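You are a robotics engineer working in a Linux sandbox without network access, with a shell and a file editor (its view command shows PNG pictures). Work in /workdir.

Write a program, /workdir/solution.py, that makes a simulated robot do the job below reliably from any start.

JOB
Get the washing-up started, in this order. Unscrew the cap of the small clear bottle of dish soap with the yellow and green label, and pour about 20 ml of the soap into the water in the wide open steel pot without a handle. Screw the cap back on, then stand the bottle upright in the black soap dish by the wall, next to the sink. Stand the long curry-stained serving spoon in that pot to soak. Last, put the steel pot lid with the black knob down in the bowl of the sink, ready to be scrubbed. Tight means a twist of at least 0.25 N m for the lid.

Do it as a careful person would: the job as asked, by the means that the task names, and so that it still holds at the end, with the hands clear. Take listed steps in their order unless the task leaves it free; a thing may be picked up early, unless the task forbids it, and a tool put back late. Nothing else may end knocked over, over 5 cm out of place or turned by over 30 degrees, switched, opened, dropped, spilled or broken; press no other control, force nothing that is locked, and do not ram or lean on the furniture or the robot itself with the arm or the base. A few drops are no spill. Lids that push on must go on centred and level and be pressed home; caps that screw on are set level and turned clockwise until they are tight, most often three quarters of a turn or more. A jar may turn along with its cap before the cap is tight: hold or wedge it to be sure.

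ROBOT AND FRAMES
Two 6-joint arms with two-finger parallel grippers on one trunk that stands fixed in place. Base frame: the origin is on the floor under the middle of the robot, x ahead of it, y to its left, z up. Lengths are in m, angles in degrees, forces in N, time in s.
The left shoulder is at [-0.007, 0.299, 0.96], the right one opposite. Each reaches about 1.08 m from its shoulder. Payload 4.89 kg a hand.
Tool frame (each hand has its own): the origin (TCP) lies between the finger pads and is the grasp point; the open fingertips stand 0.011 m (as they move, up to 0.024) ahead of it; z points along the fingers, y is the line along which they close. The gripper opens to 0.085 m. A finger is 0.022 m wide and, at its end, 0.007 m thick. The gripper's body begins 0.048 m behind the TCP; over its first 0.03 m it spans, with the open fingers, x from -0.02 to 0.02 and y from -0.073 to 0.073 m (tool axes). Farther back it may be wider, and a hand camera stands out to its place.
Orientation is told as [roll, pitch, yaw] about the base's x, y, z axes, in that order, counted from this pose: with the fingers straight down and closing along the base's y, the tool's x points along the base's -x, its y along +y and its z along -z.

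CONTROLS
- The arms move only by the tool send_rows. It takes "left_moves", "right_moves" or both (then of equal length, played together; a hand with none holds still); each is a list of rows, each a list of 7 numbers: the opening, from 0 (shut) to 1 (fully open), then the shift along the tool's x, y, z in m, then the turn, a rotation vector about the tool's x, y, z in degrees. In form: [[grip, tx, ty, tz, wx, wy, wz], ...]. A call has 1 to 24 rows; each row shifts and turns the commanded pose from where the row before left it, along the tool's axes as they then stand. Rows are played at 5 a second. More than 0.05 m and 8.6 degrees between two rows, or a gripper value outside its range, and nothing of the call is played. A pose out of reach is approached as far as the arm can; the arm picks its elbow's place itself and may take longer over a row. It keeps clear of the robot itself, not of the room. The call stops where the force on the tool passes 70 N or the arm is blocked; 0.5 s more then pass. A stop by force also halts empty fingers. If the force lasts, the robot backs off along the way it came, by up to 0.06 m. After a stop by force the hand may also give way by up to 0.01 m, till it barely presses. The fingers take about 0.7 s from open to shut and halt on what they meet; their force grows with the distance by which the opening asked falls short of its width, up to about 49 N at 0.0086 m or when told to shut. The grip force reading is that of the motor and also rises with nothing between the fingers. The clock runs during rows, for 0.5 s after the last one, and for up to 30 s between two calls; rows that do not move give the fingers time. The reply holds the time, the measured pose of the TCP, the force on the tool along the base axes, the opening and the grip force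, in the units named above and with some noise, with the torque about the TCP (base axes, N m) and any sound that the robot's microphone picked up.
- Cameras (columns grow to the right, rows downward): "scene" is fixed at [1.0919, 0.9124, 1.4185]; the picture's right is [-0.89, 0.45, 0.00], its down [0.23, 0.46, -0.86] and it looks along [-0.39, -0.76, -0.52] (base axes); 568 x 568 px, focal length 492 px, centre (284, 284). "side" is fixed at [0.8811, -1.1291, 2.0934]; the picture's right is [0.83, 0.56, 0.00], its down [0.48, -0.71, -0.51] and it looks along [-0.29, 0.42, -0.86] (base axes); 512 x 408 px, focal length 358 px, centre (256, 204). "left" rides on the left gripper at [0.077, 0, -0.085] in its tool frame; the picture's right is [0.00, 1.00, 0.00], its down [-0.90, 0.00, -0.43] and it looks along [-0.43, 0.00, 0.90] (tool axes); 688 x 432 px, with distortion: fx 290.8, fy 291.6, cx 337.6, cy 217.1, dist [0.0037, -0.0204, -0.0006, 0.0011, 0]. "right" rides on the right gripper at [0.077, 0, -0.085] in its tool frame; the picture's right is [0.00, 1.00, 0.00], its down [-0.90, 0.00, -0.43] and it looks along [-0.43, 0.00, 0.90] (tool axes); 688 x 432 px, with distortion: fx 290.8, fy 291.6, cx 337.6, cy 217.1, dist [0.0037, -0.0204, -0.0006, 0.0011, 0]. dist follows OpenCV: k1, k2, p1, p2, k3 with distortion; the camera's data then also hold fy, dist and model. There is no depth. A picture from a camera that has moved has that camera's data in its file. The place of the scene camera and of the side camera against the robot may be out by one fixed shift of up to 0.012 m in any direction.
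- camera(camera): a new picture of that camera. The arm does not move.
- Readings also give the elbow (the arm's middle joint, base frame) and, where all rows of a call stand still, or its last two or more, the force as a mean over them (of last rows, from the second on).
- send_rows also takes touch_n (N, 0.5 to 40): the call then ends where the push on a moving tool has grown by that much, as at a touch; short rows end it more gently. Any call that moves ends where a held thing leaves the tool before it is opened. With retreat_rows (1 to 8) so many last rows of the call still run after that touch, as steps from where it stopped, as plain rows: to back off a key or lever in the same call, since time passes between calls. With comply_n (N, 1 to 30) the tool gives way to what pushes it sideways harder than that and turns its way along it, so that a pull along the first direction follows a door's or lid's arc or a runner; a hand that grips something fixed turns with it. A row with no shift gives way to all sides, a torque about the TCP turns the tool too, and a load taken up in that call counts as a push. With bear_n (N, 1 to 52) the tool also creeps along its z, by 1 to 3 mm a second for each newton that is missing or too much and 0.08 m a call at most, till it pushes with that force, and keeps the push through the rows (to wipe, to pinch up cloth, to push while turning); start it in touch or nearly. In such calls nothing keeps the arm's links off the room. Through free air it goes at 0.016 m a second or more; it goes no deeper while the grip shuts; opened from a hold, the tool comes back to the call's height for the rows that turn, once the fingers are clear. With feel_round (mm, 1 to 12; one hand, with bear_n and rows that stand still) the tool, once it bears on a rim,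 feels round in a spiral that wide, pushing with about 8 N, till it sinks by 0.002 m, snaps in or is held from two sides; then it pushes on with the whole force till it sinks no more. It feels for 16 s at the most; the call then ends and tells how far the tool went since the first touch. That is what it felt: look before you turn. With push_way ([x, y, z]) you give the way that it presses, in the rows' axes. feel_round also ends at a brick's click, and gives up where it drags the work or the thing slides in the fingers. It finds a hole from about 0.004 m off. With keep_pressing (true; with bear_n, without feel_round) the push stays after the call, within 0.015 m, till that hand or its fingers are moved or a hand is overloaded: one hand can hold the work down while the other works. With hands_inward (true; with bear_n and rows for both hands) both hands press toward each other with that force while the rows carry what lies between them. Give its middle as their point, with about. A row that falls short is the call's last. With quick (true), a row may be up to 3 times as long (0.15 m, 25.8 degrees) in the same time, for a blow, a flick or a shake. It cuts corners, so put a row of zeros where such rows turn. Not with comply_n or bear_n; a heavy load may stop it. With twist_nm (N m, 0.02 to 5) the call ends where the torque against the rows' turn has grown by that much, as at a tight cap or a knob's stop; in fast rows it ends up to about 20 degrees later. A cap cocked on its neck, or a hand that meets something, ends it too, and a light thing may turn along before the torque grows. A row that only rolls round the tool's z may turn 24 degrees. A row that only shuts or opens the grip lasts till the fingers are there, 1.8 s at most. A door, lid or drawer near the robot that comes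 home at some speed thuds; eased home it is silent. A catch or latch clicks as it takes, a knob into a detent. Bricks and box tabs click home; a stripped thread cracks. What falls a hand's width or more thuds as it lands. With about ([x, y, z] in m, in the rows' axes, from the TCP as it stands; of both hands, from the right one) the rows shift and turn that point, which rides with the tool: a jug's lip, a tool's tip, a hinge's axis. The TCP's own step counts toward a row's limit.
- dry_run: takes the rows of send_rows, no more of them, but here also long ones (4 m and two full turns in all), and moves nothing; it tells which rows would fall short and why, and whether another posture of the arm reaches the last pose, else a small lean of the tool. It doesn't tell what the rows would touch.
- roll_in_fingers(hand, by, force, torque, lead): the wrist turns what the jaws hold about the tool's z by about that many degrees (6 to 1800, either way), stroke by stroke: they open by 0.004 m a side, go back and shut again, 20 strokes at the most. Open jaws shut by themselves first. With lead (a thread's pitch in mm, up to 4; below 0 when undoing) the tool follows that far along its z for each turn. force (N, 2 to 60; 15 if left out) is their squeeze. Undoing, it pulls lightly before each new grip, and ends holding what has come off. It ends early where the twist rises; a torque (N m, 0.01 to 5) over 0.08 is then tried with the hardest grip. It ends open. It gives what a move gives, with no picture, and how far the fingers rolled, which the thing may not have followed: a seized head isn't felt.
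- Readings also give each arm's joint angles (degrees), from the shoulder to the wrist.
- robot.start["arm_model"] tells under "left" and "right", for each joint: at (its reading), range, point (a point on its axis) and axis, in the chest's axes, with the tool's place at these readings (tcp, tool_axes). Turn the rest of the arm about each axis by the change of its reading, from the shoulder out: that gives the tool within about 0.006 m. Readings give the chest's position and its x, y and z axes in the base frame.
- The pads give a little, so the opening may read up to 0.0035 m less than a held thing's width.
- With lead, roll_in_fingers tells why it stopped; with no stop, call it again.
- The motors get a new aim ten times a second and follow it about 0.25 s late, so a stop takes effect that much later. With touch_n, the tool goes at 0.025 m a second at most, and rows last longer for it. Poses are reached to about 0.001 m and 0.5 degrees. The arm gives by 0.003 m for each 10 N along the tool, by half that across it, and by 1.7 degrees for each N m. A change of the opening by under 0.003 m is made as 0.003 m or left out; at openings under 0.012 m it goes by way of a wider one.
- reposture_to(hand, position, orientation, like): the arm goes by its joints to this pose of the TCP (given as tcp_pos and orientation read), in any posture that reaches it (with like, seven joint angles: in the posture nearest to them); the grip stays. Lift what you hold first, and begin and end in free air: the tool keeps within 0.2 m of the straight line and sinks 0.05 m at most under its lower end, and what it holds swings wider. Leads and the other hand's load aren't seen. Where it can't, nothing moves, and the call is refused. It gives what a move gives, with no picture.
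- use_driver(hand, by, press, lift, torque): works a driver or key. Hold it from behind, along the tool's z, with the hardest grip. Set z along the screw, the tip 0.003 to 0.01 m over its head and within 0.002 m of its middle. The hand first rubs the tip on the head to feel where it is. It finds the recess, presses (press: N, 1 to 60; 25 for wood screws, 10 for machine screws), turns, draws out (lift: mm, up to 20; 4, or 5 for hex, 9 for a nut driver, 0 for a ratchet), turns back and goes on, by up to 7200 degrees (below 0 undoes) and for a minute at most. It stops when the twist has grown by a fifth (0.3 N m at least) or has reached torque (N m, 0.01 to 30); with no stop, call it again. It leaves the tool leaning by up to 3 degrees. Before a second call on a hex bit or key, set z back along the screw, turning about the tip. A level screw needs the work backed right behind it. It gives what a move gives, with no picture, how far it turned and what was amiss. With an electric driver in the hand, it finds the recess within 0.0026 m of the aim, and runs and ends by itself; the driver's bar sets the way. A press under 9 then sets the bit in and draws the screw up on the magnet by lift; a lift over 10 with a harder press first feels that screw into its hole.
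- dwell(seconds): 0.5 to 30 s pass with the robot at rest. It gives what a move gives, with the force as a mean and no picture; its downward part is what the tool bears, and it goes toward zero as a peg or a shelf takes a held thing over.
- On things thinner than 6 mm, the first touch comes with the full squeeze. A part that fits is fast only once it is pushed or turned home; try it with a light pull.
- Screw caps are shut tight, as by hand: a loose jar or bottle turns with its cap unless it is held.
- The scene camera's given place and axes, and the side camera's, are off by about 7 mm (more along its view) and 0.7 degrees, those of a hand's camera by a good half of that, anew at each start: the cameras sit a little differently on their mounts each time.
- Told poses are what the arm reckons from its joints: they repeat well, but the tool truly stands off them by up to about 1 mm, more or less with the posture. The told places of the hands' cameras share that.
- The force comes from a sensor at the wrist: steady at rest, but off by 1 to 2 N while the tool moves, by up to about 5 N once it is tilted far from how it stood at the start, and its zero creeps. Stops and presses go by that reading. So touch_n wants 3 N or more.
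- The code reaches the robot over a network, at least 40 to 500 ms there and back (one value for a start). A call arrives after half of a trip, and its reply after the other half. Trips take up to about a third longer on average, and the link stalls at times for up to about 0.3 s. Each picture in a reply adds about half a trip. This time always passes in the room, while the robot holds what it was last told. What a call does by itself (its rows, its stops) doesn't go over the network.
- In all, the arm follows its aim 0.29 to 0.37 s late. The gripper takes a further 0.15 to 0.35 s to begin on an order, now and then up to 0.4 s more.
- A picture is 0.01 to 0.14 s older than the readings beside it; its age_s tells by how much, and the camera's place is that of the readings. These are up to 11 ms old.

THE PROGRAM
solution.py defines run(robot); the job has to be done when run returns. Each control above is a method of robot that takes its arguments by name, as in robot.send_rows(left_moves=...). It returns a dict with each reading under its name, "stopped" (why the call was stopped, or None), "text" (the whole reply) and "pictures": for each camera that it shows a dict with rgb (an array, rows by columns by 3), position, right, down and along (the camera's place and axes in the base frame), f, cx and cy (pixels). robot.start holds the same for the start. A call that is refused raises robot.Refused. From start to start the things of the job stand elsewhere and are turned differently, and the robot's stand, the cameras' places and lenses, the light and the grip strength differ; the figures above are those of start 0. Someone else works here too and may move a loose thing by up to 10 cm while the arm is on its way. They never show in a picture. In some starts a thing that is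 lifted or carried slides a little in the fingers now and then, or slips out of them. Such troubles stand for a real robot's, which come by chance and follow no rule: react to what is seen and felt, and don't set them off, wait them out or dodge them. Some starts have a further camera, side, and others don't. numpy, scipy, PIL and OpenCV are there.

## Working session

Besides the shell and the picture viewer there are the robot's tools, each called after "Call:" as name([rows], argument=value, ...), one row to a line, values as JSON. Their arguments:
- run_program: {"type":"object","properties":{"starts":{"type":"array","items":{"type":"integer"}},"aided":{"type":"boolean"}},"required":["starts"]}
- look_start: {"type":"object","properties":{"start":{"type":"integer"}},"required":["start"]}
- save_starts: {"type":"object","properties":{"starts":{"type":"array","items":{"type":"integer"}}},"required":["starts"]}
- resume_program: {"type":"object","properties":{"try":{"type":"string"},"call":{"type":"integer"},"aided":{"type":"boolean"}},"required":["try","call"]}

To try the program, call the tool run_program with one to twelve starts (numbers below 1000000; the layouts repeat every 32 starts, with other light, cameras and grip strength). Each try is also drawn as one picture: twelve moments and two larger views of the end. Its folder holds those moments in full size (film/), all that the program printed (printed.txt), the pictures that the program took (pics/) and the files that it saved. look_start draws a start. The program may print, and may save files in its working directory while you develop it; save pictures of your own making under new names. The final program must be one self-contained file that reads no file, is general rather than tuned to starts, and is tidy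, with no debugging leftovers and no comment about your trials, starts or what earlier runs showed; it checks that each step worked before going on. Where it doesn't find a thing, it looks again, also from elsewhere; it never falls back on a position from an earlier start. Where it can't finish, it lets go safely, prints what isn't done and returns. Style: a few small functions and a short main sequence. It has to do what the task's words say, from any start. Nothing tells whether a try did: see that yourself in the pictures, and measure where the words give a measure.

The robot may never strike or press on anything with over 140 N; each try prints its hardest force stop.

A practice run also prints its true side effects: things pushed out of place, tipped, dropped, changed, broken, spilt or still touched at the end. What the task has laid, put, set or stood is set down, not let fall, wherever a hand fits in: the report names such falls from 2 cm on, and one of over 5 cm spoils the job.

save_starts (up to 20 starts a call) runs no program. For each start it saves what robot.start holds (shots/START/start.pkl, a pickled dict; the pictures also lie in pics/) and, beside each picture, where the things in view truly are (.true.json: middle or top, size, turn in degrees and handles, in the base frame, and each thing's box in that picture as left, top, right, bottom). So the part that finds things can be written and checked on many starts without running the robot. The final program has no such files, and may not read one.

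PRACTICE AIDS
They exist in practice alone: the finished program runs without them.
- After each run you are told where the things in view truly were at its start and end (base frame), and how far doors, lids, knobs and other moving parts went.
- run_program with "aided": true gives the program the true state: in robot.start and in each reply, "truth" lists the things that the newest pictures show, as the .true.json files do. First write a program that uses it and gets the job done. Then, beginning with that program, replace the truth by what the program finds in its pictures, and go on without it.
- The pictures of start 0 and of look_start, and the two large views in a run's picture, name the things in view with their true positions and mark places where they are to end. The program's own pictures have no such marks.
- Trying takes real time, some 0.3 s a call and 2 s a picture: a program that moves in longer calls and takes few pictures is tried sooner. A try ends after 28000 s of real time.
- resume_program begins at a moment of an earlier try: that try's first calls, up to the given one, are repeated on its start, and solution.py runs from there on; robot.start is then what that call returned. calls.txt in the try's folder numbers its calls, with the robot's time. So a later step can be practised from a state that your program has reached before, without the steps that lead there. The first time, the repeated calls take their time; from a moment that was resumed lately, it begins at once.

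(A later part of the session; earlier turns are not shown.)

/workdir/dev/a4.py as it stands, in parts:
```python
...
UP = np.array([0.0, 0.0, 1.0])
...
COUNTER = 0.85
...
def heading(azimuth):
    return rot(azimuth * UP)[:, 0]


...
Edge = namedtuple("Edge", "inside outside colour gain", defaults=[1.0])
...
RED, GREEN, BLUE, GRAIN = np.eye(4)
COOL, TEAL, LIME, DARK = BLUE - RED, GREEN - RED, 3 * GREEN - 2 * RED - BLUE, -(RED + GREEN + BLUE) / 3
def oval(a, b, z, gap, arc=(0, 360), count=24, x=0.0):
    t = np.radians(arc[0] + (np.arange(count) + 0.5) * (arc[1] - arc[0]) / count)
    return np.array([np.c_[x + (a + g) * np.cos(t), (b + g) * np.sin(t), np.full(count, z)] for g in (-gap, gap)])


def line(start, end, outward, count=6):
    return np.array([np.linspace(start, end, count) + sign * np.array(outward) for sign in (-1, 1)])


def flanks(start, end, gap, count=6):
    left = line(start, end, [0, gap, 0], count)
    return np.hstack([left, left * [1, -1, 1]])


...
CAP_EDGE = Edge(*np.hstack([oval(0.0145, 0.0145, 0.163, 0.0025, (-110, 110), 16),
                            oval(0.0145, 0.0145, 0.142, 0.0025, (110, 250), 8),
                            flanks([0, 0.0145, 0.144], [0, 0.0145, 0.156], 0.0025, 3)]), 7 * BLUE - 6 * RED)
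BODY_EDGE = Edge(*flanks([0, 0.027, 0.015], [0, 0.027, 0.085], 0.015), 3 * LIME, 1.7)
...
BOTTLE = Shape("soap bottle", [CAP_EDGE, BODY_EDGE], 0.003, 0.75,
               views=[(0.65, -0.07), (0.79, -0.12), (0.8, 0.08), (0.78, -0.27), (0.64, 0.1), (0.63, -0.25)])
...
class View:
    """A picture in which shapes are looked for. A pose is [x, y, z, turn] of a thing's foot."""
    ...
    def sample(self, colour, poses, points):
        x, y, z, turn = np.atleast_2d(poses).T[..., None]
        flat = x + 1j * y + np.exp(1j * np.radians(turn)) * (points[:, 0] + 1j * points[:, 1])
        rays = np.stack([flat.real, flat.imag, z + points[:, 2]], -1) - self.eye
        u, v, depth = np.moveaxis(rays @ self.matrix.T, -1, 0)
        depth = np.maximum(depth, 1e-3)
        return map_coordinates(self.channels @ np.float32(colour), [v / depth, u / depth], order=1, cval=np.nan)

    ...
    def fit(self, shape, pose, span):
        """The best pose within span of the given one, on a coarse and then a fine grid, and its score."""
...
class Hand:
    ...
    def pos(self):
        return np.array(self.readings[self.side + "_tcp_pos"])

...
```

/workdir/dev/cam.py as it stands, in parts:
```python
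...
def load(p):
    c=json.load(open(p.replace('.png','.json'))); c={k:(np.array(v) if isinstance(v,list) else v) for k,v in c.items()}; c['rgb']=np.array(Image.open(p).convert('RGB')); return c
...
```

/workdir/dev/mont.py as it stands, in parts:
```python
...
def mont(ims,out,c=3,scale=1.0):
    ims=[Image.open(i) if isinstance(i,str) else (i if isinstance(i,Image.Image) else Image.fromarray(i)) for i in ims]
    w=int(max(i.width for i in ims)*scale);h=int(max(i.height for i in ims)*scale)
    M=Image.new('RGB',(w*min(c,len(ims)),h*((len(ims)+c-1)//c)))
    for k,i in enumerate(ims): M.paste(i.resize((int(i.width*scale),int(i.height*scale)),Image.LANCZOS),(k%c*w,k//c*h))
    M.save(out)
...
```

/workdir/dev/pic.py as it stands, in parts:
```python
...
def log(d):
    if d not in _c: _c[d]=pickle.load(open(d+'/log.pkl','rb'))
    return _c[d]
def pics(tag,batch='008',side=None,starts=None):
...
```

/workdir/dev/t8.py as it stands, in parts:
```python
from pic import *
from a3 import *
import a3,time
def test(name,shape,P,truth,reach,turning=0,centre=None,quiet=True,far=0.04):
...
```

View /tmp/a.png

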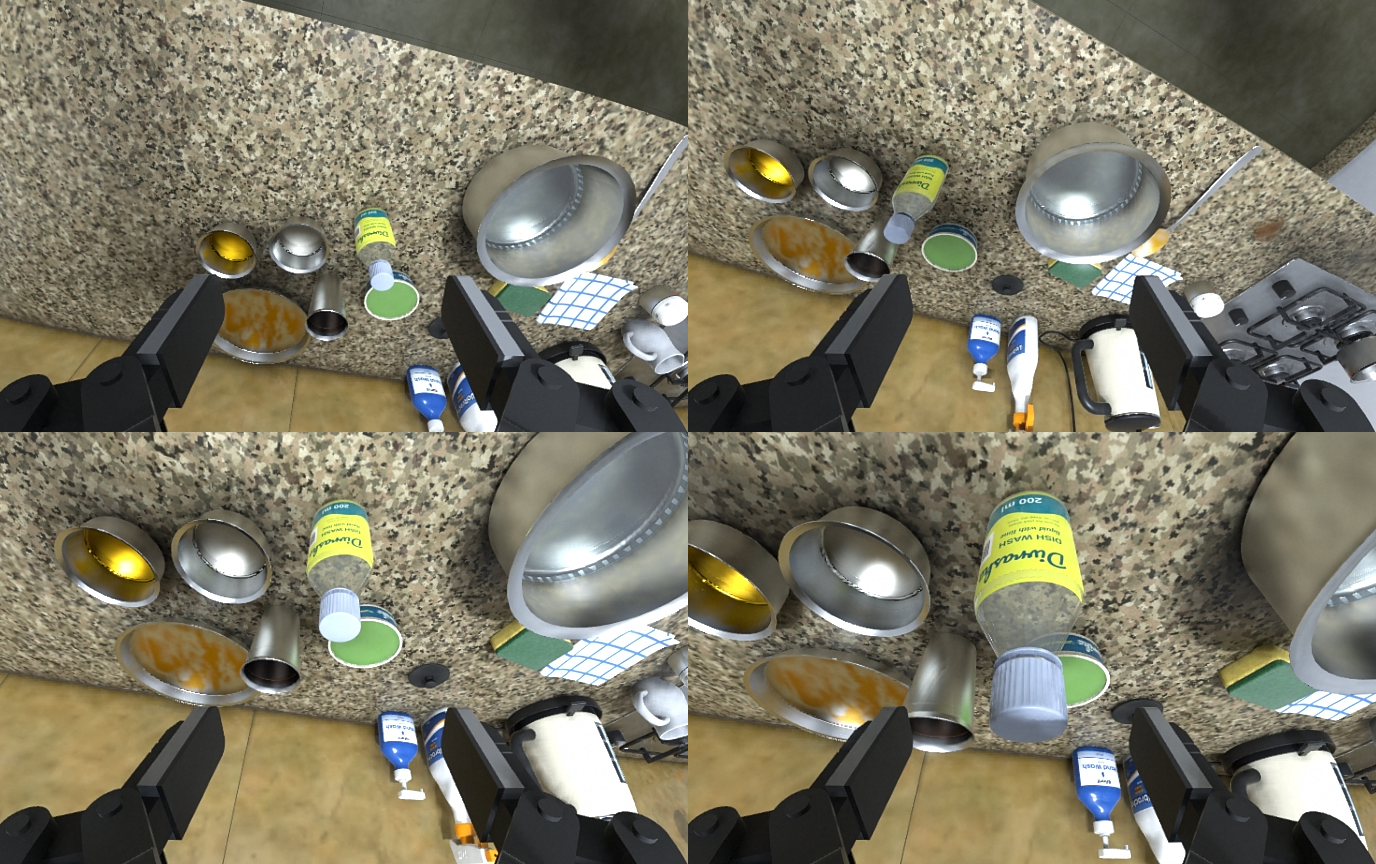

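```bash
cd /workdir/dev; cp a4.py a5.py; sed -i 's/from a3 import/from a5 import/; s/import a3,/import a5,/' t8.py; ls ../runs | cut -d_ -f1 | sort | uniq -c; cat > v2.py <<'E'
from t8 import *
import pickle
allP=[]
for b in ('008','009','010','011','012'):
    try: P=pics('.*',b)
    except Exception as e: print(b,e); continue
    import collections
    print(b,collections.Counter(p['tag'].split('<')[0]+'..'+'<'.join(p['tag'].split('<')[-3:]) for p in P))
E
python3 v2.py
```

```text
      1 003
      1 004
      1 005
      1 006
      8 007
     12 008
     12 009
     12 010
      3 011
     12 012
008 Counter({'survey..survey': 24, 'cap hover..cap hover': 24, 'cap at..cap at': 24, 'cap carried..cap carried': 24, 'cap set..cap set': 24, 'W hover..W hover': 12, 'W at..W at': 12, 'yaw0..yaw0': 12, 'yaw1..yaw1': 12, 'open..open': 12, 'gripped..gripped': 12, 'cap off..cap off': 12, 'level0..level0': 12, 'level0b..level0b': 12, 'pot..pot': 12, 'level1..level1': 12, 'pouring..pouring': 12, 'level2..level2': 12, 'level3..level3': 12, 'level4..level4': 12, 'neck..neck': 12, 'neck near..neck near': 12, 'cap on..cap on': 12, 'capped..capped': 12, 'dish..dish': 12, 'survey2..survey2': 12, 'spoon hover..spoon hover': 12, 'spoon near..spoon near': 12, 'spoon held..spoon held': 11, 'spoon over pot..spoon over pot': 11, 'spoon in..spoon in': 11, 'spoon left..spoon left': 11, 'spoon end..spoon end': 11, 'sink..sink': 11, 'lid survey..lid survey': 11, 'lid hover..lid hover': 11, 'lid at..lid at': 11, 'lid carried..lid carried': 10, 'lid end..lid end': 10})
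009 Counter({'pour..pour<dose<add_soap': 48, 'close_in..bring_bottle<square_up<add_soap': 36, 'stand_off..gauge<dose<add_soap': 35, 'close_in..take<take_cap<stand_bottle': 33, 'square_up..square_up<add_soap': 21, 'close_in..close_in<take<soak_spoon': 19, 'close_in..close_in<take<sink_lid': 18, 'face..sightings<locate<soak_spoon': 17, 'face..sightings<take<soak_spoon': 15, 'face..face<sightings<add_soap': 13, 'face..sightings<locate<add_soap': 12, 'face..face<locate<add_soap': 12, 'face..bring_bottle<square_up<add_soap': 12, 'stand_off..stand_off<square_up<add_soap': 12, 'stand_off..stand_off<gauge<add_soap': 12, 'see_neck..see_neck<unscrew<add_soap': 12, 'see_neck..see_neck<screw_on<add_soap': 11, 'face..sightings<locate<stand_bottle': 11, 'face..take<take_cap<stand_bottle': 11, 'stand_bottle..stand_bottle': 11, 'face..face<stand_bottle': 11, 'face..face<locate<soak_spoon': 11, 'soak_spoon..soak_spoon': 9, 'face..sightings<take<sink_lid': 9, 'face..face<soak_spoon': 8, 'face..sightings<locate<sink_lid': 8, 'sink_lid..sink_lid': 8, 'close_in..take_cap<bring_bottle<add_soap': 3, 'face..take_cap<bring_bottle<add_soap': 1})
010 Counter({'arrive..pour<dose<add_soap': 52, 'close_in..bring_bottle<square_up<add_soap': 46, 'stand_off..gauge<dose<add_soap': 24, 'sightings..bring_bottle<square_up<add_soap': 18, 'close_in..take<take_cap<stand_bottle': 18, 'sightings..sightings<add_soap': 17, 'square_up..square_up<add_soap': 17, 'close_in..close_in<take<soak_spoon': 14, 'sightings..sightings<locate<add_soap': 12, 'locate..locate<add_soap': 12, 'stand_off..stand_off<square_up<add_soap': 11, 'stand_off..stand_off<gauge<add_soap': 11, 'see_neck..see_neck<unscrew<add_soap': 11, 'sightings..sightings<sink_lid': 10, 'close_in..close_in<take<sink_lid': 8, 'sightings..sightings<take<soak_spoon':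 7, 'see_neck..see_neck<screw_on<add_soap': 6, 'sightings..sightings<stand_bottle': 6, 'sightings..take<take_cap<stand_bottle': 6, 'arrive..arrive<stand_bottle': 6, 'confirm..confirm<stand_bottle': 6, 'sightings..sightings<locate<soak_spoon': 6, 'locate..locate<soak_spoon': 6, 'arrive..arrive<soak_spoon': 6, 'confirm..confirm<soak_spoon': 5, 'sightings..sightings<take<sink_lid': 4, 'confirm..confirm<sink_lid': 4})
011 Counter({'sightings..add_soap<<lambda>': 9, 'square_up..add_soap<<lambda>': 8, 'stand_off..add_soap<<lambda>': 7, 'close_in..add_soap<<lambda>': 6, 'locate..add_soap<<lambda>': 3, 'see_neck..add_soap<<lambda>': 3, 'carry..add_soap<<lambda>': 3})
012 Counter({'sightings..add_soap<<lambda>': 54, 'stand_off..add_soap<<lambda>': 35, 'close_in..add_soap<<lambda>': 30, 'sightings..sink_lid<<lambda>': 27, 'close_in..soak_spoon<<lambda>': 26, 'sightings..soak_spoon<<lambda>': 25, 'close_in..sink_lid<<lambda>': 24, 'see_neck..add_soap<<lambda>': 22, 'sightings..stand_bottle<<lambda>': 22, 'close_in..stand_bottle<<lambda>': 22, 'square_up..add_soap<<lambda>': 20, 'carry..add_soap<<lambda>': 13, 'locate..add_soap<<lambda>': 12, 'locate..soak_spoon<<lambda>': 12, 'carry..stand_bottle<<lambda>': 11, 'confirm..stand_bottle<<lambda>': 11, 'carry..soak_spoon<<lambda>': 11, 'confirm..soak_spoon<<lambda>': 11, 'confirm..sink_lid<<lambda>': 11})
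```

```bash
cd /workdir/dev; nproc; cat > bset.py <<'E'
from t8 import *
import pickle
def bottle_pics():
    out=[]
    for b in ('009','010','011','012'):
        P=pics('.*',b); want={}
        for p in P:
            if p['run'] not in want:
                w=set(); n=None
                for l in open(p['run']+'/log.txt'):
                    m=re.match(r'PIC (\d+)',l)
                    if m: n=int(m[1])
                    elif l.startswith('  fit soap bottle'): w.add(n)
                want[p['run']]=w
            if p['n'] in want[p['run']]: out.append(p)
    out+=pics('survey|cap hover','008')
    res=[]; keys=set()
    for p in out:
        if 'dish soap bottle' not in p['T']: continue
        g=pos(p['T']['dish soap bottle'])
        key=(p['run'],tuple(np.round(p['position'],2)))
        if key in keys: continue
        keys.add(key)
        q={k:p[k] for k in ('rgb','f','fy','cx','cy','dist','position','right','down','along','start','run','n','tag','side') if k in p}
        q['g']=g; q['seen']='dish soap bottle' in p['seen']; res.append(q)
    return res
if __name__=='__main__':
    R=bottle_pics(); print(len(R)); pickle.dump(R,open('/tmp/bset.pkl','wb'))
E
python3 bset.py
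```

```text
2
387
```

```bash
cd /workdir/dev; cat > v3.py <<'E'
from t8 import *
import pickle
R=pickle.load(open('/tmp/bset.pkl','rb'))
def edge_scores(v,shape,pose):
    out=[]
    for e in shape.edges:
        c=v.sample(e.colour,pose,e.inside)-v.sample(e.colour,pose,e.outside)
        out.append(e.gain*np.nan_to_num(np.tanh(c)).mean())
    return np.round(out,2)
ims=[]
for p in R:
    if not p['seen']: continue
    v=View(p); c,sc=v.fit(BOTTLE,[*p['g'][:2],COUNTER,0],[.02,.02,0,0])
    if sc<.85:
        print(p['run'][-12:],p['n'],p['tag'][:20],round(sc,2),edge_scores(v,BOTTLE,c),((c[:2]-p['g'][:2])*1e3).round(), 'dist',np.round(p['g']+[0,0,.07]-v.eye,2))
E
python3 v3.py
```

```text
s/009_start5 7 face<sightings<add_s 0.55 [0.39 1.57] [-7. -6.] dist [ 0.29  0.26 -0.3 ]
/009_start26 88 face<sightings<take< 0.69 [0.6  0.98] [-14.   1.] dist [ 0.07  0.01 -0.31]
/009_start26 90 close_in<take<take_c 0.83 [0.89 0.8 ] [-2.  2.] dist [ 0.09  0.   -0.2 ]
s/010_start4 148 close_in<take<take_c 0.84 [0.79 1.24] [ 4. -1.] dist [ 0.08  0.   -0.09]
/010_start11 16 close_in<take<take_c 0.84 [0.77 1.6 ] [5. 5.] dist [ 0.07  0.03 -0.09]
/010_start16 7 sightings<add_soap 0.54 [0.54 0.56] [-5. -2.] dist [ 0.02  0.01 -0.3 ]
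/010_start16 9 sightings<add_soap 0.0 [0. 0.] [-18. -18.] dist [ 0.02 -0.08 -0.25]
/010_start16 11 sightings<add_soap 0.23 [0.07 0.72] [11.  5.] dist [-0.04  0.13 -0.28]
/010_start16 14 sightings<take<take_ 0.0 [0. 0.] [-18. -18.] dist [-0.06  0.17 -0.27]
/010_start16 16 close_in<take<take_c 0.0 [0. 0.] [-18. -18.] dist [-0.14  0.17 -0.18]
/010_start16 18 close_in<take<take_c 0.0 [0. 0.] [-18. -18.] dist [-0.15  0.17 -0.11]
/010_start16 36 close_in<take<take_c 0.0 [0. 0.] [-18. -18.] dist [-0.13  0.16 -0.18]
/010_start16 38 close_in<take<take_c 0.0 [0. 0.] [-18. -18.] dist [-0.15  0.17 -0.11]
/010_start16 40 close_in<take<take_c 0.0 [0. 0.] [-18. -18.] dist [-0.15  0.17 -0.07]
/010_start20 7 sightings<add_soap 0.42 [0.85 0.07] [ 1. -2.] dist [-0.    0.01 -0.3 ]
/010_start20 9 sightings<add_soap 0.0 [0. 0.] [-18. -18.] dist [-0.   -0.09 -0.25]
/010_start20 11 sightings<add_soap 0.0 [0. 0.] [-18. -18.] dist [-0.06  0.13 -0.28]
/010_start22 16 close_in<take<take_c 0.84 [0.79 1.33] [6. 7.] dist [ 0.07  0.02 -0.09]
/012_start24 7 sightings<add_soap<< 0.83 [0.77 1.51] [16. -1.] dist [ 0.33  0.06 -0.3 ]
/012_start24 9 sightings<add_soap<< 0.71 [0.61 1.42] [11.  1.] dist [ 0.23  0.11 -0.3 ]
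/012_start24 14 sightings<take<take_ 0.77 [0.67 1.46] [ 5. -2.] dist [ 0.21  0.07 -0.25]
/012_start24 16 close_in<take<take_c 0.78 [0.71 1.23] [ 6. -2.] dist [ 0.14  0.05 -0.16]
/012_start24 18 close_in<take<take_c 0.81 [0.74 1.25] [ 9. -0.] dist [ 0.1   0.03 -0.07]
/012_start24 30 sightings<take<take_ 0.84 [0.78 1.56] [14. -1.] dist [ 0.33  0.06 -0.31]
/012_start24 42 sightings<take<take_ 0.78 [0.71 1.47] [12.  9.] dist [ 0.25  0.24 -0.3 ]
/012_start24 44 sightings<take<take_ 0.84 [0.79 1.54] [13. -5.] dist [ 0.37 -0.07 -0.3 ]
/012_start24 46 sightings<take<take_ 0.35 [0.15 0.89] [ 11. -21.] dist [ 0.36  0.22 -0.3 ]
/012_start24 56 close_in<take<take_c 0.81 [0.74 1.25] [ 9. -0.] dist [ 0.1   0.03 -0.06]
/012_start24 64 sightings<take<take_ 0.31 [0.13 0.8 ] [ 10. -21.] dist [ 0.36  0.22 -0.3 ]
/012_start28 14 close_in<take<take_c 0.8 [0.71 1.51] [-5. -1.] dist [ 0.09  0.03 -0.09]
/012_start29 14 close_in<take<take_c 0.82 [0.77 1.46] [ 9. -2.] dist [ 0.07  0.02 -0.11]
/012_start29 86 close_in<take<take_c 0.84 [0.79 1.35] [ 9. -4.] dist [ 0.07  0.   -0.11]
/012_start31 14 close_in<take<take_c 0.84 [0.79 1.11] [ 2. -4.] dist [ 0.08  0.01 -0.11]
/012_start31 109 close_in<take<take_c 0.85 [0.79 1.39] [ 1. -3.] dist [ 0.08  0.   -0.11]
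s/008_start0 2 survey 0.34 [0.11 1.41] [ 3. 15.] dist [ 0.1  -0.36 -0.28]
s/008_start3 2 survey 0.07 [0.   0.28] [-8. 16.] dist [ 0.28 -0.59 -0.28]
s/008_start3 81 cap hover 0.45 [0.68 0.36] [ 5. -4.] dist [ 0.15 -0.   -0.03]
s/008_start5 2 survey 0.54 [0.38 1.14] [-6.  6.] dist [ 0.35 -0.21 -0.28]
s/008_start5 4 survey 0.72 [0.62 1.69] [-17.  -3.] dist [ 0.34  0.26 -0.31]
s/008_start5 82 cap hover 0.67 [0.75 0.48] [0. 3.] dist [ 0.15 -0.   -0.06]
s/008_start6 2 survey 0.25 [0.   1.05] [-8. -5.] dist [ 0.06 -0.36 -0.28]
s/008_start9 2 survey 0.32 [0.18 0.74] [-7. 19.] dist [ 0.18 -0.41 -0.28]
s/008_start9 81 cap hover 0.57 [0.75 0.46] [14. -4.] dist [ 0.16  0.   -0.03]
/008_start12 2 survey 0.2 [0.   0.74] [ 4. 19.] dist [ 0.23 -0.52 -0.28]
/008_start12 81 cap hover 0.57 [0.76 0.5 ] [13. -2.] dist [ 0.16  0.   -0.03]
/008_start14 2 survey 0.31 [0.06 1.03] [ 1. 21.] dist [ 0.21 -0.44 -0.28]
/008_start14 81 cap hover 0.6 [0.69 0.56] [12.  1.] dist [ 0.15  0.   -0.03]
/008_start17 2 survey 0.1 [0.  0.4] [-3. 19.] dist [ 0.21 -0.53 -0.28]
/008_start17 81 cap hover 0.47 [0.9  0.32] [-0. -3.] dist [ 0.15  0.   -0.03]
/008_start19 2 survey 0.25 [0.   1.11] [  4. -12.] dist [ 0.03 -0.37 -0.28]
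/008_start19 81 cap hover 0.56 [0.71 0.47] [12.  2.] dist [ 0.15 -0.   -0.03]
/008_start23 2 survey 0.01 [0.   0.03] [12. 15.] dist [ 0.13 -0.5  -0.28]
/008_start23 81 cap hover 0.57 [0.61 0.55] [15.  5.] dist [ 0.16  0.   -0.03]
/008_start26 2 survey 0.71 [0.61 1.4 ] [-0.  1.] dist [ 0.24 -0.39 -0.28]
/008_start26 81 cap hover 0.73 [0.8 0.7] [4. 2.] dist [ 0.15  0.   -0.06]
/008_start30 2 survey 0.03 [0.   0.11] [ -3. -12.] dist [ 0.21 -0.5  -0.28]
/008_start30 81 cap hover 0.53 [0.62 0.51] [23.  2.] dist [ 0.15  0.   -0.03]
```

```bash
cd /workdir/dev; cat > v4.py <<'E'
from t8 import *
import pickle
R=pickle.load(open('/tmp/bset.pkl','rb'))
def overlay(p,shape,c,half=60,zoom=4,centre=None):
    v=View(p)
    lens = np.array([[p["f"], 0, p["cx"]], [0, p["fy"], p["cy"]], [0, 0, 1.0]])
    im=cv2.undistort(p['rgb'],lens,np.array(p['dist'],float))
    def uv(pts):
        flat=c[0]+1j*c[1]+np.exp(1j*np.radians(c[3]))*(pts[:,0]+1j*pts[:,1])
        r=(np.stack([flat.real,flat.imag,c[2]+pts[:,2]],-1)-v.eye)@v.matrix.T
        return r[:,:2]/r[:,2:]
    m=uv(np.array([[0,0,.15]]))[0].astype(int)
    M=np.float32([[zoom,0,-(m[0]-half)*zoom],[0,zoom,-(m[1]-half)*zoom]])
    big=cv2.warpAffine(im,M,(2*half*zoom,)*2,flags=cv2.INTER_CUBIC)
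    for e in shape.edges:
        con=np.tanh(v.sample(e.colour,c,e.inside)-v.sample(e.colour,c,e.outside))[0]
        for a,b,k in zip(uv(e.inside),uv(e.outside),con):
            a=tuple(((a-m+half)*zoom).astype(int)); b=tuple(((b-m+half)*zoom).astype(int))
            cv2.line(big,a,b,(0,255,0) if k>.7 else (255,255,0) if k>.3 else (255,0,0),2)
    return big
if __name__=='__main__':
    ims=[]
    for p in R:
        if (p['run'][-11:],p['n']) in [('012_start24',9),('012_start24',16),('012_start24',18),('012_start28',14),('012_start29',14),('010_start22',16)]:
            v=View(p); c,sc=v.fit(BOTTLE,[*p['g'][:2],COUNTER,0],[.02,.02,0,0])
            ims.append(overlay(p,BOTTLE,c,half=55))
    mont(ims,'/tmp/a.png',3)
E
python3 v4.py
```

```text
(no output)
```

View /tmp/a.png

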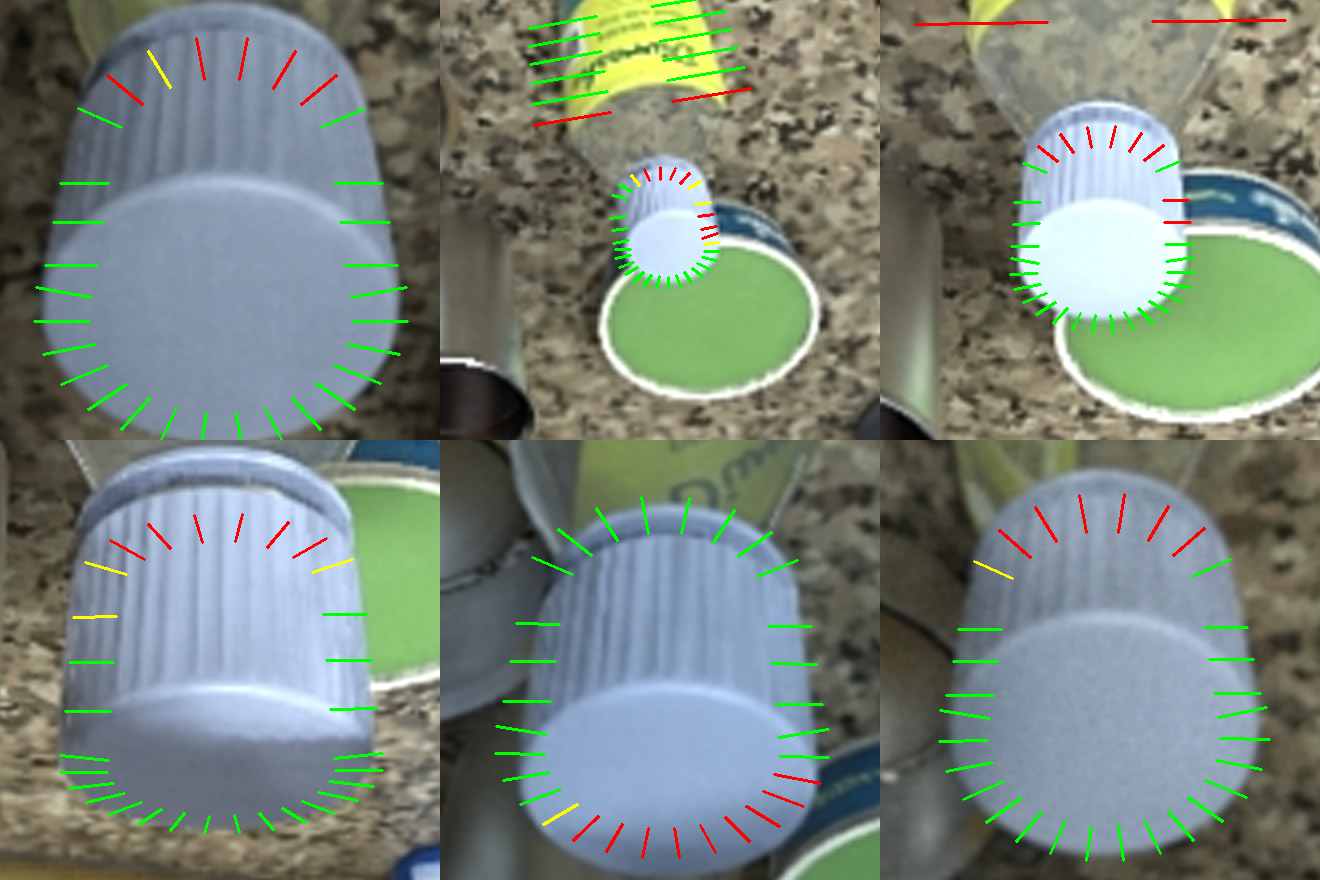

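```bash
cd /workdir/dev; cat > v5.py <<'E'
from t8 import *
import pickle,itertools
R=[p for p in pickle.load(open('/tmp/bset.pkl','rb')) if p['seen']]
S=[]
for p in R:
    v=View(p); c,sc=v.fit(BOTTLE,[*p['g'][:2],COUNTER,0],[.02,.02,0,0])
    if sc>.5 and p['g'][2]<.936 and '008' not in p['run']: p['v']=v; S.append(p)
print(len(S))
close=[p for p in S if np.linalg.norm(p['g']+[0,0,.07]-p['v'].eye)<.17]
print(len(close))
def cap(zt,zb,r,rb,g,dz,col=7*BLUE-6*RED):
    up=np.array([-1,1])[:,None,None]*UP
    return Edge(*np.hstack([oval(r,r,zt,g,(-110,110),16)+dz*up,oval(rb,rb,zb,g,(110,250),8)-dz*up,flanks([0,r,.144],[0,r,.156],g,3)]),col)
def ev(edges,S):
    sh=BOTTLE._replace(edges=edges); o=[]
    for p in S:
        c,sc=p['v'].fit(sh,[*p['g'][:2],COUNTER,0],[.02,.02,0,0]); d=c[:2]-p['g'][:2]; u=heading(c[3])[:2]
        o.append([d@u*1e3,np.cross(u,d)*1e3,sc])
    o=np.array(o); return 'along %.1f sd %.1f max %.0f  across sd %.1f  score mean %.3f low %s'%(o[:,0].mean(),o[:,0].std(),np.abs(o[:,0]).max(),o[:,1].std(),o[:,2].mean(),np.sort(o[:,2])[:4].round(2))
if __name__=='__main__':
  for zb,dz in itertools.product((.142,.139,.137,.135),(0,.002)):
    print(zb,dz,ev([cap(.163,zb,.0145,.0145,.0025,dz)],close))
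E
python3 v5.py 2>&1 | grep -v Warn
```

```text
  o.append([d@u*1e3,np.cross(u,d)*1e3,sc])
326
113
0.142 0 along -1.5 sd 4.0 max 13  across sd 2.8  score mean 0.956 low [0.74 0.75 0.75 0.77]
0.142 0.002 along -2.3 sd 3.2 max 11  across sd 2.9  score mean 0.988 low [0.82 0.84 0.89 0.9 ]
0.139 0 along -0.8 sd 3.7 max 11  across sd 2.9  score mean 0.976 low [0.77 0.8  0.81 0.81]
0.139 0.002 along -1.2 sd 3.1 max 10  across sd 2.8  score mean 0.992 low [0.88 0.91 0.91 0.92]
0.137 0 along -0.2 sd 3.5 max 10  across sd 2.8  score mean 0.982 low [0.78 0.8  0.86 0.87]
0.137 0.002 along -0.5 sd 3.1 max 9  across sd 2.8  score mean 0.992 low [0.88 0.9  0.92 0.93]
0.135 0 along 0.2 sd 3.3 max 9  across sd 2.9  score mean 0.983 low [0.82 0.82 0.86 0.87]
0.135 0.002 along 0.2 sd 3.2 max 8  across sd 2.9  score mean 0.992 low [0.91 0.93 0.93 0.93]
```

```bash
cd /workdir/dev; cat > v6.py <<'E'
from t8 import *
import pickle,itertools,sys
R=[p for p in pickle.load(open('/tmp/bset.pkl','rb')) if p['g'][2]<.936 and 'stand_bottle' not in p['tag'] and p['tag']!='cap hover']
def cap(zt,zb,r,rb,g,dz,col=7*BLUE-6*RED):
    up=np.array([-1,1])[:,None,None]*UP
    return Edge(*np.hstack([oval(r,r,zt,g,(-110,110),16)+dz*up,oval(rb,rb,zb,g,(110,250),8)-dz*up,flanks([0,r,.14],[0,r,.156],g,3)]),col)
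YEL=RED+GREEN-2*BLUE
caps={'c0':CAP_EDGE,'c1':cap(.163,.136,.0145,.0145,.0025,.002),'c2':cap(.163,.136,.0145,.0145,.0025,.002,5*BLUE-4*RED),'c3':cap(.163,.136,.0145,.0145,.0025,.002,4*BLUE-RED-2*GREEN+0*RED)}
bod={'b0':BODY_EDGE,
 'b1':Edge(*flanks([0, 0.027, 0.015], [0, 0.027, 0.07], 0.015), 3 * LIME, 1.5),
 'b2':Edge(*flanks([0, 0.027, 0.02], [0, 0.027, 0.07], 0.015), 3*(2*GREEN-RED-BLUE), 1.5),
 'b3':Edge(*flanks([0, 0.027, 0.02], [0, 0.027, 0.07], 0.015), 1.5*YEL, 1.5),
 'b4':Edge(*flanks([0, 0.027, 0.02], [0, 0.027, 0.07], 0.015), 2*(2*GREEN-RED-BLUE), 1.3)}
def es(v,e,X):
    c=v.sample(e.colour,X,e.inside)-v.sample(e.colour,X,e.outside)
    return np.minimum(1,e.gain*np.nan_to_num(np.tanh(c)).mean(1))
out=[]
for p in R:
    v=View(p); g=p['g']; st=.003
    X=np.stack(np.meshgrid(g[0]+np.arange(-.18,.24,st),g[1]+np.arange(-.24,.24,st),[COUNTER],[0]),-1).reshape(-1,4)
    X[:,3]=np.degrees(np.arctan2(X[:,1]-v.eye[1],X[:,0]-v.eye[0]))
    d=np.hypot(X[:,0]-g[0],X[:,1]-g[1])
    B={k:es(v,e,X) for k,e in bod.items()}
    keep=(np.max(list(B.values()),0)>.15)|(d<.025)
    X,d=X[keep],d[keep]; B={k:b[keep] for k,b in B.items()}
    C={k:es(v,e,X) for k,e in caps.items()}
    r={}
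    for a in C:
        for b in B:
            s=((C[a]+B[b])/2+np.minimum(C[a],B[b]))/2
            f=np.where(d>.05,s,-1); r[a+b]=(s[d<.025].max(),f.max(),*X[f.argmax(),:2])
    out.append((p['run'][-12:],p['n'],p['tag'],p['seen'],r))
pickle.dump(out,open('/tmp/v6.pkl','wb'))
E
time python3 v6.py; cat > v7.py <<'E'
import pickle,numpy as np
O=pickle.load(open('/tmp/v6.pkl','rb'))
best=[max(v[0] for v in o[4].values()) for o in O]
vis=[o for o,b in zip(O,best) if b>.75]
print(len(O),len(vis))
for k in O[0][4]:
    t=np.sort([o[4][k][0] for o in vis]); f=np.sort([o[4][k][1] for o in O])[::-1]
    print(k,'true',t[:6].round(2),'p10 %.2f'%np.percentile(t,10),'false',f[:8].round(2),'minmargin %.2f'%min(o[4][k][0]-o[4][k][1] for o in vis))
E
python3 v7.py
```

```text
234 206
c0b0 true [0.71 0.73 0.74 0.77 0.78 0.79] p10 0.87 false [0.87 0.87 0.75 0.69 0.68 0.67 0.66 0.66] minmargin -0.07
c0b1 true [0.71 0.73 0.74 0.77 0.78 0.79] p10 0.86 false [0.75 0.74 0.71 0.67 0.66 0.65 0.65 0.64] minmargin 0.05
c0b2 true [0.71 0.73 0.74 0.77 0.78 0.79] p10 0.86 false [0.75 0.72 0.7  0.68 0.68 0.67 0.65 0.65] minmargin 0.06
c0b3 true [0.61 0.71 0.73 0.74 0.75 0.76] p10 0.82 false [0.77 0.73 0.72 0.71 0.71 0.7  0.69 0.69] minmargin 0.01
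c0b4 true [0.66 0.7  0.71 0.73 0.74 0.75] p10 0.83 false [0.69 0.66 0.65 0.64 0.64 0.63 0.63 0.62] minmargin 0.11
c1b0 true [0.81 0.86 0.88 0.89 0.91 0.91] p10 0.96 false [0.9  0.86 0.79 0.78 0.77 0.77 0.76 0.75] minmargin 0.07
c1b1 true [0.8  0.81 0.86 0.89 0.91 0.91] p10 0.96 false [0.87 0.87 0.77 0.76 0.74 0.74 0.73 0.73] minmargin 0.09
c1b2 true [0.8  0.81 0.82 0.86 0.89 0.91] p10 0.96 false [0.79 0.77 0.77 0.77 0.76 0.74 0.73 0.73] minmargin 0.14
c1b3 true [0.63 0.76 0.78 0.79 0.8  0.81] p10 0.93 false [0.85 0.81 0.78 0.77 0.77 0.76 0.76 0.75] minmargin 0.01
c1b4 true [0.68 0.71 0.79 0.81 0.81 0.82] p10 0.92 false [0.77 0.77 0.76 0.76 0.74 0.74 0.72 0.72] minmargin 0.15
c2b0 true [0.83 0.84 0.86 0.86 0.87 0.87] p10 0.93 false [0.88 0.85 0.78 0.72 0.72 0.71 0.7  0.7 ] minmargin 0.04
c2b1 true [0.8  0.83 0.84 0.86 0.86 0.87] p10 0.93 false [0.85 0.83 0.72 0.71 0.7  0.69 0.69 0.68] minmargin 0.06
c2b2 true [0.8  0.8  0.83 0.84 0.86 0.86] p10 0.93 false [0.79 0.75 0.71 0.71 0.7  0.69 0.69 0.69] minmargin 0.13
c2b3 true [0.62 0.75 0.78 0.78 0.79 0.79] p10 0.90 false [0.82 0.79 0.74 0.73 0.73 0.73 0.72 0.71] minmargin 0.03
c2b4 true [0.67 0.7  0.79 0.81 0.81 0.82] p10 0.90 false [0.73 0.73 0.71 0.69 0.67 0.67 0.67 0.66] minmargin 0.16
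c3b0 true [0.78 0.81 0.81 0.83 0.83 0.83] p10 0.89 false [0.83 0.83 0.75 0.67 0.67 0.65 0.65 0.64] minmargin 0.00
c3b1 true [0.78 0.79 0.81 0.81 0.83 0.83] p10 0.89 false [0.8  0.79 0.71 0.66 0.64 0.62 0.62 0.62] minmargin 0.02
c3b2 true [0.77 0.78 0.79 0.81 0.81 0.83] p10 0.89 false [0.77 0.74 0.68 0.66 0.65 0.64 0.64 0.64] minmargin 0.06
c3b3 true [0.6  0.69 0.77 0.77 0.78 0.78] p10 0.85 false [0.76 0.74 0.72 0.71 0.7  0.69 0.69 0.69] minmargin 0.04
c3b4 true [0.65 0.69 0.78 0.78 0.79 0.79] p10 0.86 false [0.69 0.69 0.62 0.62 0.62 0.61 0.6  0.6 ] minmargin 0.14
real	1m14.700s
user	1m9.711s
sys	0m4.421s
```

```bash
cd /workdir/dev; cat >> v7.py <<'E'
k='c1b2'
for o in sorted(vis,key=lambda o:o[4][k][0])[:6]: print('T',o[0],o[1],o[2][:25],np.round(o[4][k],2))
for o in sorted(O,key=lambda o:-o[4][k][1])[:8]: print('F',o[0],o[1],o[2][:25],np.round(o[4][k],2))
E
python3 v7.py | tail -14; cd ..; grep -v "^PIC" runs/012_start31/log.txt | cut -c1-190; grep -n -B3 -A12 setback runs/012_start7/log.txt | cut -c1-200
```

```text
T /008_start19 4 survey [0.8  0.24 0.86 0.07]
T /011_start18 7 sightings<add_soap<<lambd [ 0.81  0.52  0.93 -0.16]
T /012_start13 7 sightings<add_soap<<lambd [ 0.82  0.59  0.95 -0.24]
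T /012_start24 9 sightings<add_soap<<lambd [ 0.86  0.68  1.12 -0.18]
T s/009_start9 16 close_in<take<take_cap<br [ 0.89  0.28  0.84 -0.06]
T /012_start24 42 sightings<take<take_cap<b [ 0.91  0.77  0.98 -0.27]
F /012_start24 18 close_in<take<take_cap<br [0.97 0.79 1.01 0.04]
F /012_start24 42 sightings<take<take_cap<b [ 0.91  0.77  0.98 -0.27]
F /012_start24 56 close_in<take<take_cap<br [0.96 0.77 1.04 0.06]
F /012_start27 10 sightings<take<take_cap<b [ 0.99  0.77  0.93 -0.25]
F /012_start15 10 sightings<take<take_cap<b [ 1.    0.76  0.94 -0.3 ]
F /012_start13 12 sightings<take<take_cap<b [ 0.99  0.74  0.98 -0.27]
F /009_start12 10 face<sightings<take<take_ [ 0.97  0.73  0.93 -0.25]
F s/009_start3 12 close_in<take<take_cap<br [ 1.    0.73  0.98 -0.26]
  fit pot [  0.7479   0.1503   0.85   -14.297 ] 0.85 
  fit pot [  0.7484   0.1502   0.85   -11.2502] 0.83 
  fit soap bottle [  0.7791  -0.2223   0.85   -31.9551] 0.94 
  fit soap bottle [ 0.7761 -0.2189  0.85    7.8537] 0.99 
  fit soap bottle [ 0.7772 -0.2191  0.85    5.6421] 0.99 
  fit soap bottle [ 0.7828 -0.2187  0.85    5.93  ] 0.84 
  stop 21 40.1 lower<set_down<bring_bottle<square_up stopped in row 23 (right hand): the force on the tool changed by as much as [0.5502, 0.4996, 1.1997] [0.7105, -0.2802, 1.0073]
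  stop 22 41.5 lower<set_down<bring_bottle<square_up stopped in row 3 (right hand): the force on the tool changed by as much as  [0.5502, 0.4996, 1.1997] [0.7105, -0.2802, 1.0072]
  turn -113.6
  turn 90.0
  turn -41.8
  turn 2.9
  stop 36 72.7 lower<square_up<add_soap<<lambda> stopped in row 8 (right hand): the force on the tool changed by as much as  [0.6575, -0.2802, 0.9647] [0.7093, -0.2803, 1.0098]
  stop 37 74.2 lower<square_up<add_soap<<lambda> stopped in row 3 (right hand): the force on the tool changed by as much as  [0.6575, -0.2802, 0.9647] [0.7093, -0.2802, 1.0098]
  fit label [ 0.7105 -0.2799  0.85    3.0921] 0.74 
  fit soap [ 0.7105 -0.28    0.8739  3.0921] 0.7 
  level 40.9
  stop 42 114.2 unscrew<add_soap<<lambda> it has come off its thread and is still held [0.7102, -0.28, 0.9358] [0.7098, -0.2799, 1.0191]
  fit neck [ 0.7067 -0.2847  0.85   -2.209 ] 0.95 
  fit pot [ 0.7478  0.1506  0.85   45.8452] 0.41 LOW
  fit pot [ 0.7478  0.1506  0.85   45.8452] 0.41 LOW
  stop 58 165.9 lower<set_down<pour<dose<add_soap stopped in row 22 (left hand): the force on the tool changed by as much as  [0.7084, -0.2801, 0.9395] [0.6705, -0.4799, 1.1988]
  stop 59 167.3 lower<set_down<pour<dose<add_soap stopped in row 3 (left hand): the force on the tool changed by as much as w [0.7084, -0.28, 0.9396] [0.6705, -0.4799, 1.1988]
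  fit label [ 0.7132 -0.2839  0.85    8.4933] 0.6 
  fit soap [ 0.7132 -0.2827  0.8635  8.4933] 0.7 
  level 23.1
  fit pot [ 0.749   0.15    0.85   45.3736] 0.44 LOW
  fit pot [ 0.749   0.15    0.85   45.3736] 0.44 LOW
  stop 76 220.0 lower<set_down<pour<dose<add_soap stopped in row 24 (left hand): the force on the tool changed by as much as  [0.7113, -0.2848, 0.9341] [0.6705, -0.4799, 1.1988]
  stop 77 221.4 lower<set_down<pour<dose<add_soap stopped in row 3 (left hand): the force on the tool changed by as much as w [0.7112, -0.2847, 0.9341] [0.6705, -0.4799, 1.1988]
  fit label [ 0.7136 -0.2891  0.85    7.8457] 0.55 
  fit soap [ 0.7136 -0.2869  0.861   7.8457] 0.67 
  level 18.9
Poured 22 ml of soap.
  fit neck [ 0.7065 -0.294   0.85   -1.9426] 0.95 
  stop 88 243.4 screw_on<add_soap<<lambda> stopped in row 2 (right hand): the force on the tool changed by as much as  [0.7122, -0.2898, 0.9348] [0.71, -0.2897, 1.0097]
  stop 91 274.8 screw_on<add_soap<<lambda> the twist at the wrist rose to the torque asked for [0.7123, -0.2899, 0.9348] [0.7097, -0.2895, 1.0084]
  stop 95 282.4 screw_on<add_soap<<lambda> stopped in row 3 (right hand): the torque grew by the amount asked; the com [0.7126, -0.2901, 0.935] [0.7096, -0.2899, 1.0103]
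  fit soap dish [ 0.542  -1.2802  0.85    0.    ] 0.86 
  fit soap bottle [ 0.7051 -0.2942  0.85   -8.6106] 1.0 
  fit soap bottle [ 0.7056 -0.2944  0.85   -1.327 ] 1.0 
  fit soap bottle [ 0.7105 -0.2943  0.85   -0.0138] 0.85 
  fit soap dish [ 0.5423 -1.2808  0.85    0.    ] 0.52 LOW
  fit soap dish [ 0.5423 -1.2808  0.85    0.    ] 0.52 LOW
  stop 118 342.3 lower<set_down<stand_bottle<<lambda> stopped in row 24 (right hand): the force on the tool changed by as much as [0.5506, 0.4996, 1.2012] [0.4951, -1.273, 1.012]
  stop 119 343.8 lower<set_down<stand_bottle<<lambda> stopped in row 3 (right hand): the force on the tool changed by as much as  [0.5505, 0.4997, 1.2012] [0.4951, -1.2728, 1.012]
  fit soap bottle [  0.4962  -1.2736   0.85   -70.1713] 0.92 
  fit pot [  0.7485   0.1507   0.85   -14.6714] 0.89 
  fit pot [  0.747    0.1504   0.85   -11.4959] 0.84 
  fit spoon [ 0.8016  0.5406  0.85   98.7932] 0.92 
  fit spoon [  0.8108   0.5448   0.85   100.7185] 0.9 
  fit spoon [  0.8105   0.5432   0.85   100.5604] 0.83 
  fit pot [  0.7533   0.1577   0.85   103.5359] 0.49 LOW
  fit pot [  0.7533   0.1577   0.85   103.5359] 0.49 LOW
  stop 141 395.6 lower<set_down<soak_spoon<<lambda> stopped in row 22 (left hand): the force on the tool changed by as much as  [0.7591, 0.1198, 0.9359] [0.4512, -1.1526, 1.1967]
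  stop 142 397.0 lower<set_down<soak_spoon<<lambda> stopped in row 3 (left hand): the force on the tool changed by as much as w [0.759, 0.1199, 0.9358] [0.4513, -1.1526, 1.1967]
  fit spoon [  0.8001   0.1203   0.85   -20.1596] 0.68 
  fit sink [ 0.1333 -1.0901  0.85    0.    ] 0.54 LOW
  fit sink [ 0.1343 -1.0905  0.85    0.    ] 0.65 
  fit pot lid [ 0.7145 -0.8558  0.85   -6.126 ] 0.87 
  fit pot lid [  0.7141  -0.8596   0.85   -45.4643] 0.99 
  fit pot lid [ 0.7578 -0.7815  0.85   14.7676] 0.83 
  fit pot lid [   0.3636   -0.9747    0.85   -135.5393] 0.3 LOW
  fit pot lid [  0.5735  -1.1839   0.85   -96.1369] 0.42 LOW
  fit pot lid [  0.7556  -0.7814   0.85   -20.8101] 0.95 
  fit pot lid [  0.7548  -0.7834   0.85   -38.7877] 0.99 
  fit pot lid [  0.7531  -0.7827   0.85   -37.7064] 0.83 
  stop 178 484.3 lower<set_down<sink_lid<<lambda> stopped in row 22 (right hand): the force on the tool changed by as much as [0.5509, 0.4991, 1.1978] [0.1344, -1.0823, 0.735]
  stop 179 485.6 lower<set_down<sink_lid<<lambda> stopped in row 2 (right hand): the force on the tool changed by as much as  [0.5509, 0.4991, 1.1978] [0.1345, -1.0821, 0.735]
  fit pot lid [  0.132   -1.0813   0.68   -97.213 ] 0.99 
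68-PIC 113 left close_in<take<soak_spoon<<lambda>
69-  fit spoon [  0.7605   0.3338   0.85   165.2635] 0.79 
70-  stop 116 346.4 carry<soak_spoon<<lambda> stopped in row 5 (left hand): the held thing left the tool; the commanded p [0.7479, 0.337, 0.9409] [0.4924, -1.1337, 1.1852]
71:! setback: the left hand lost what it held
72-PIC 120 left sightings<locate<soak_spoon<<lambda>
73-  fit pot [  0.8604   0.11     0.85   -17.4496] 0.66 
74-PIC 122 left locate<soak_spoon<<lambda>
75-  fit pot [  0.852    0.112    0.85   -11.9635] 0.78 
76-PIC 124 left sightings<take<soak_spoon<<lambda>
77-  fit spoon [  0.7717   0.327    0.85   163.0966] 0.69 
78-PIC 126 left close_in<take<soak_spoon<<lambda>
79-  fit spoon [  0.7669   0.3282   0.85   166.3382] 0.88 
80-PIC 128 left close_in<take<soak_spoon<<lambda>
81-  fit spoon [  0.7625   0.3286   0.85   165.3408] 0.78 
82-PIC 133 left carry<soak_spoon<<lambda>
83-  fit pot [  0.8536   0.1145   0.85   108.8167] 0.48 LOW
```

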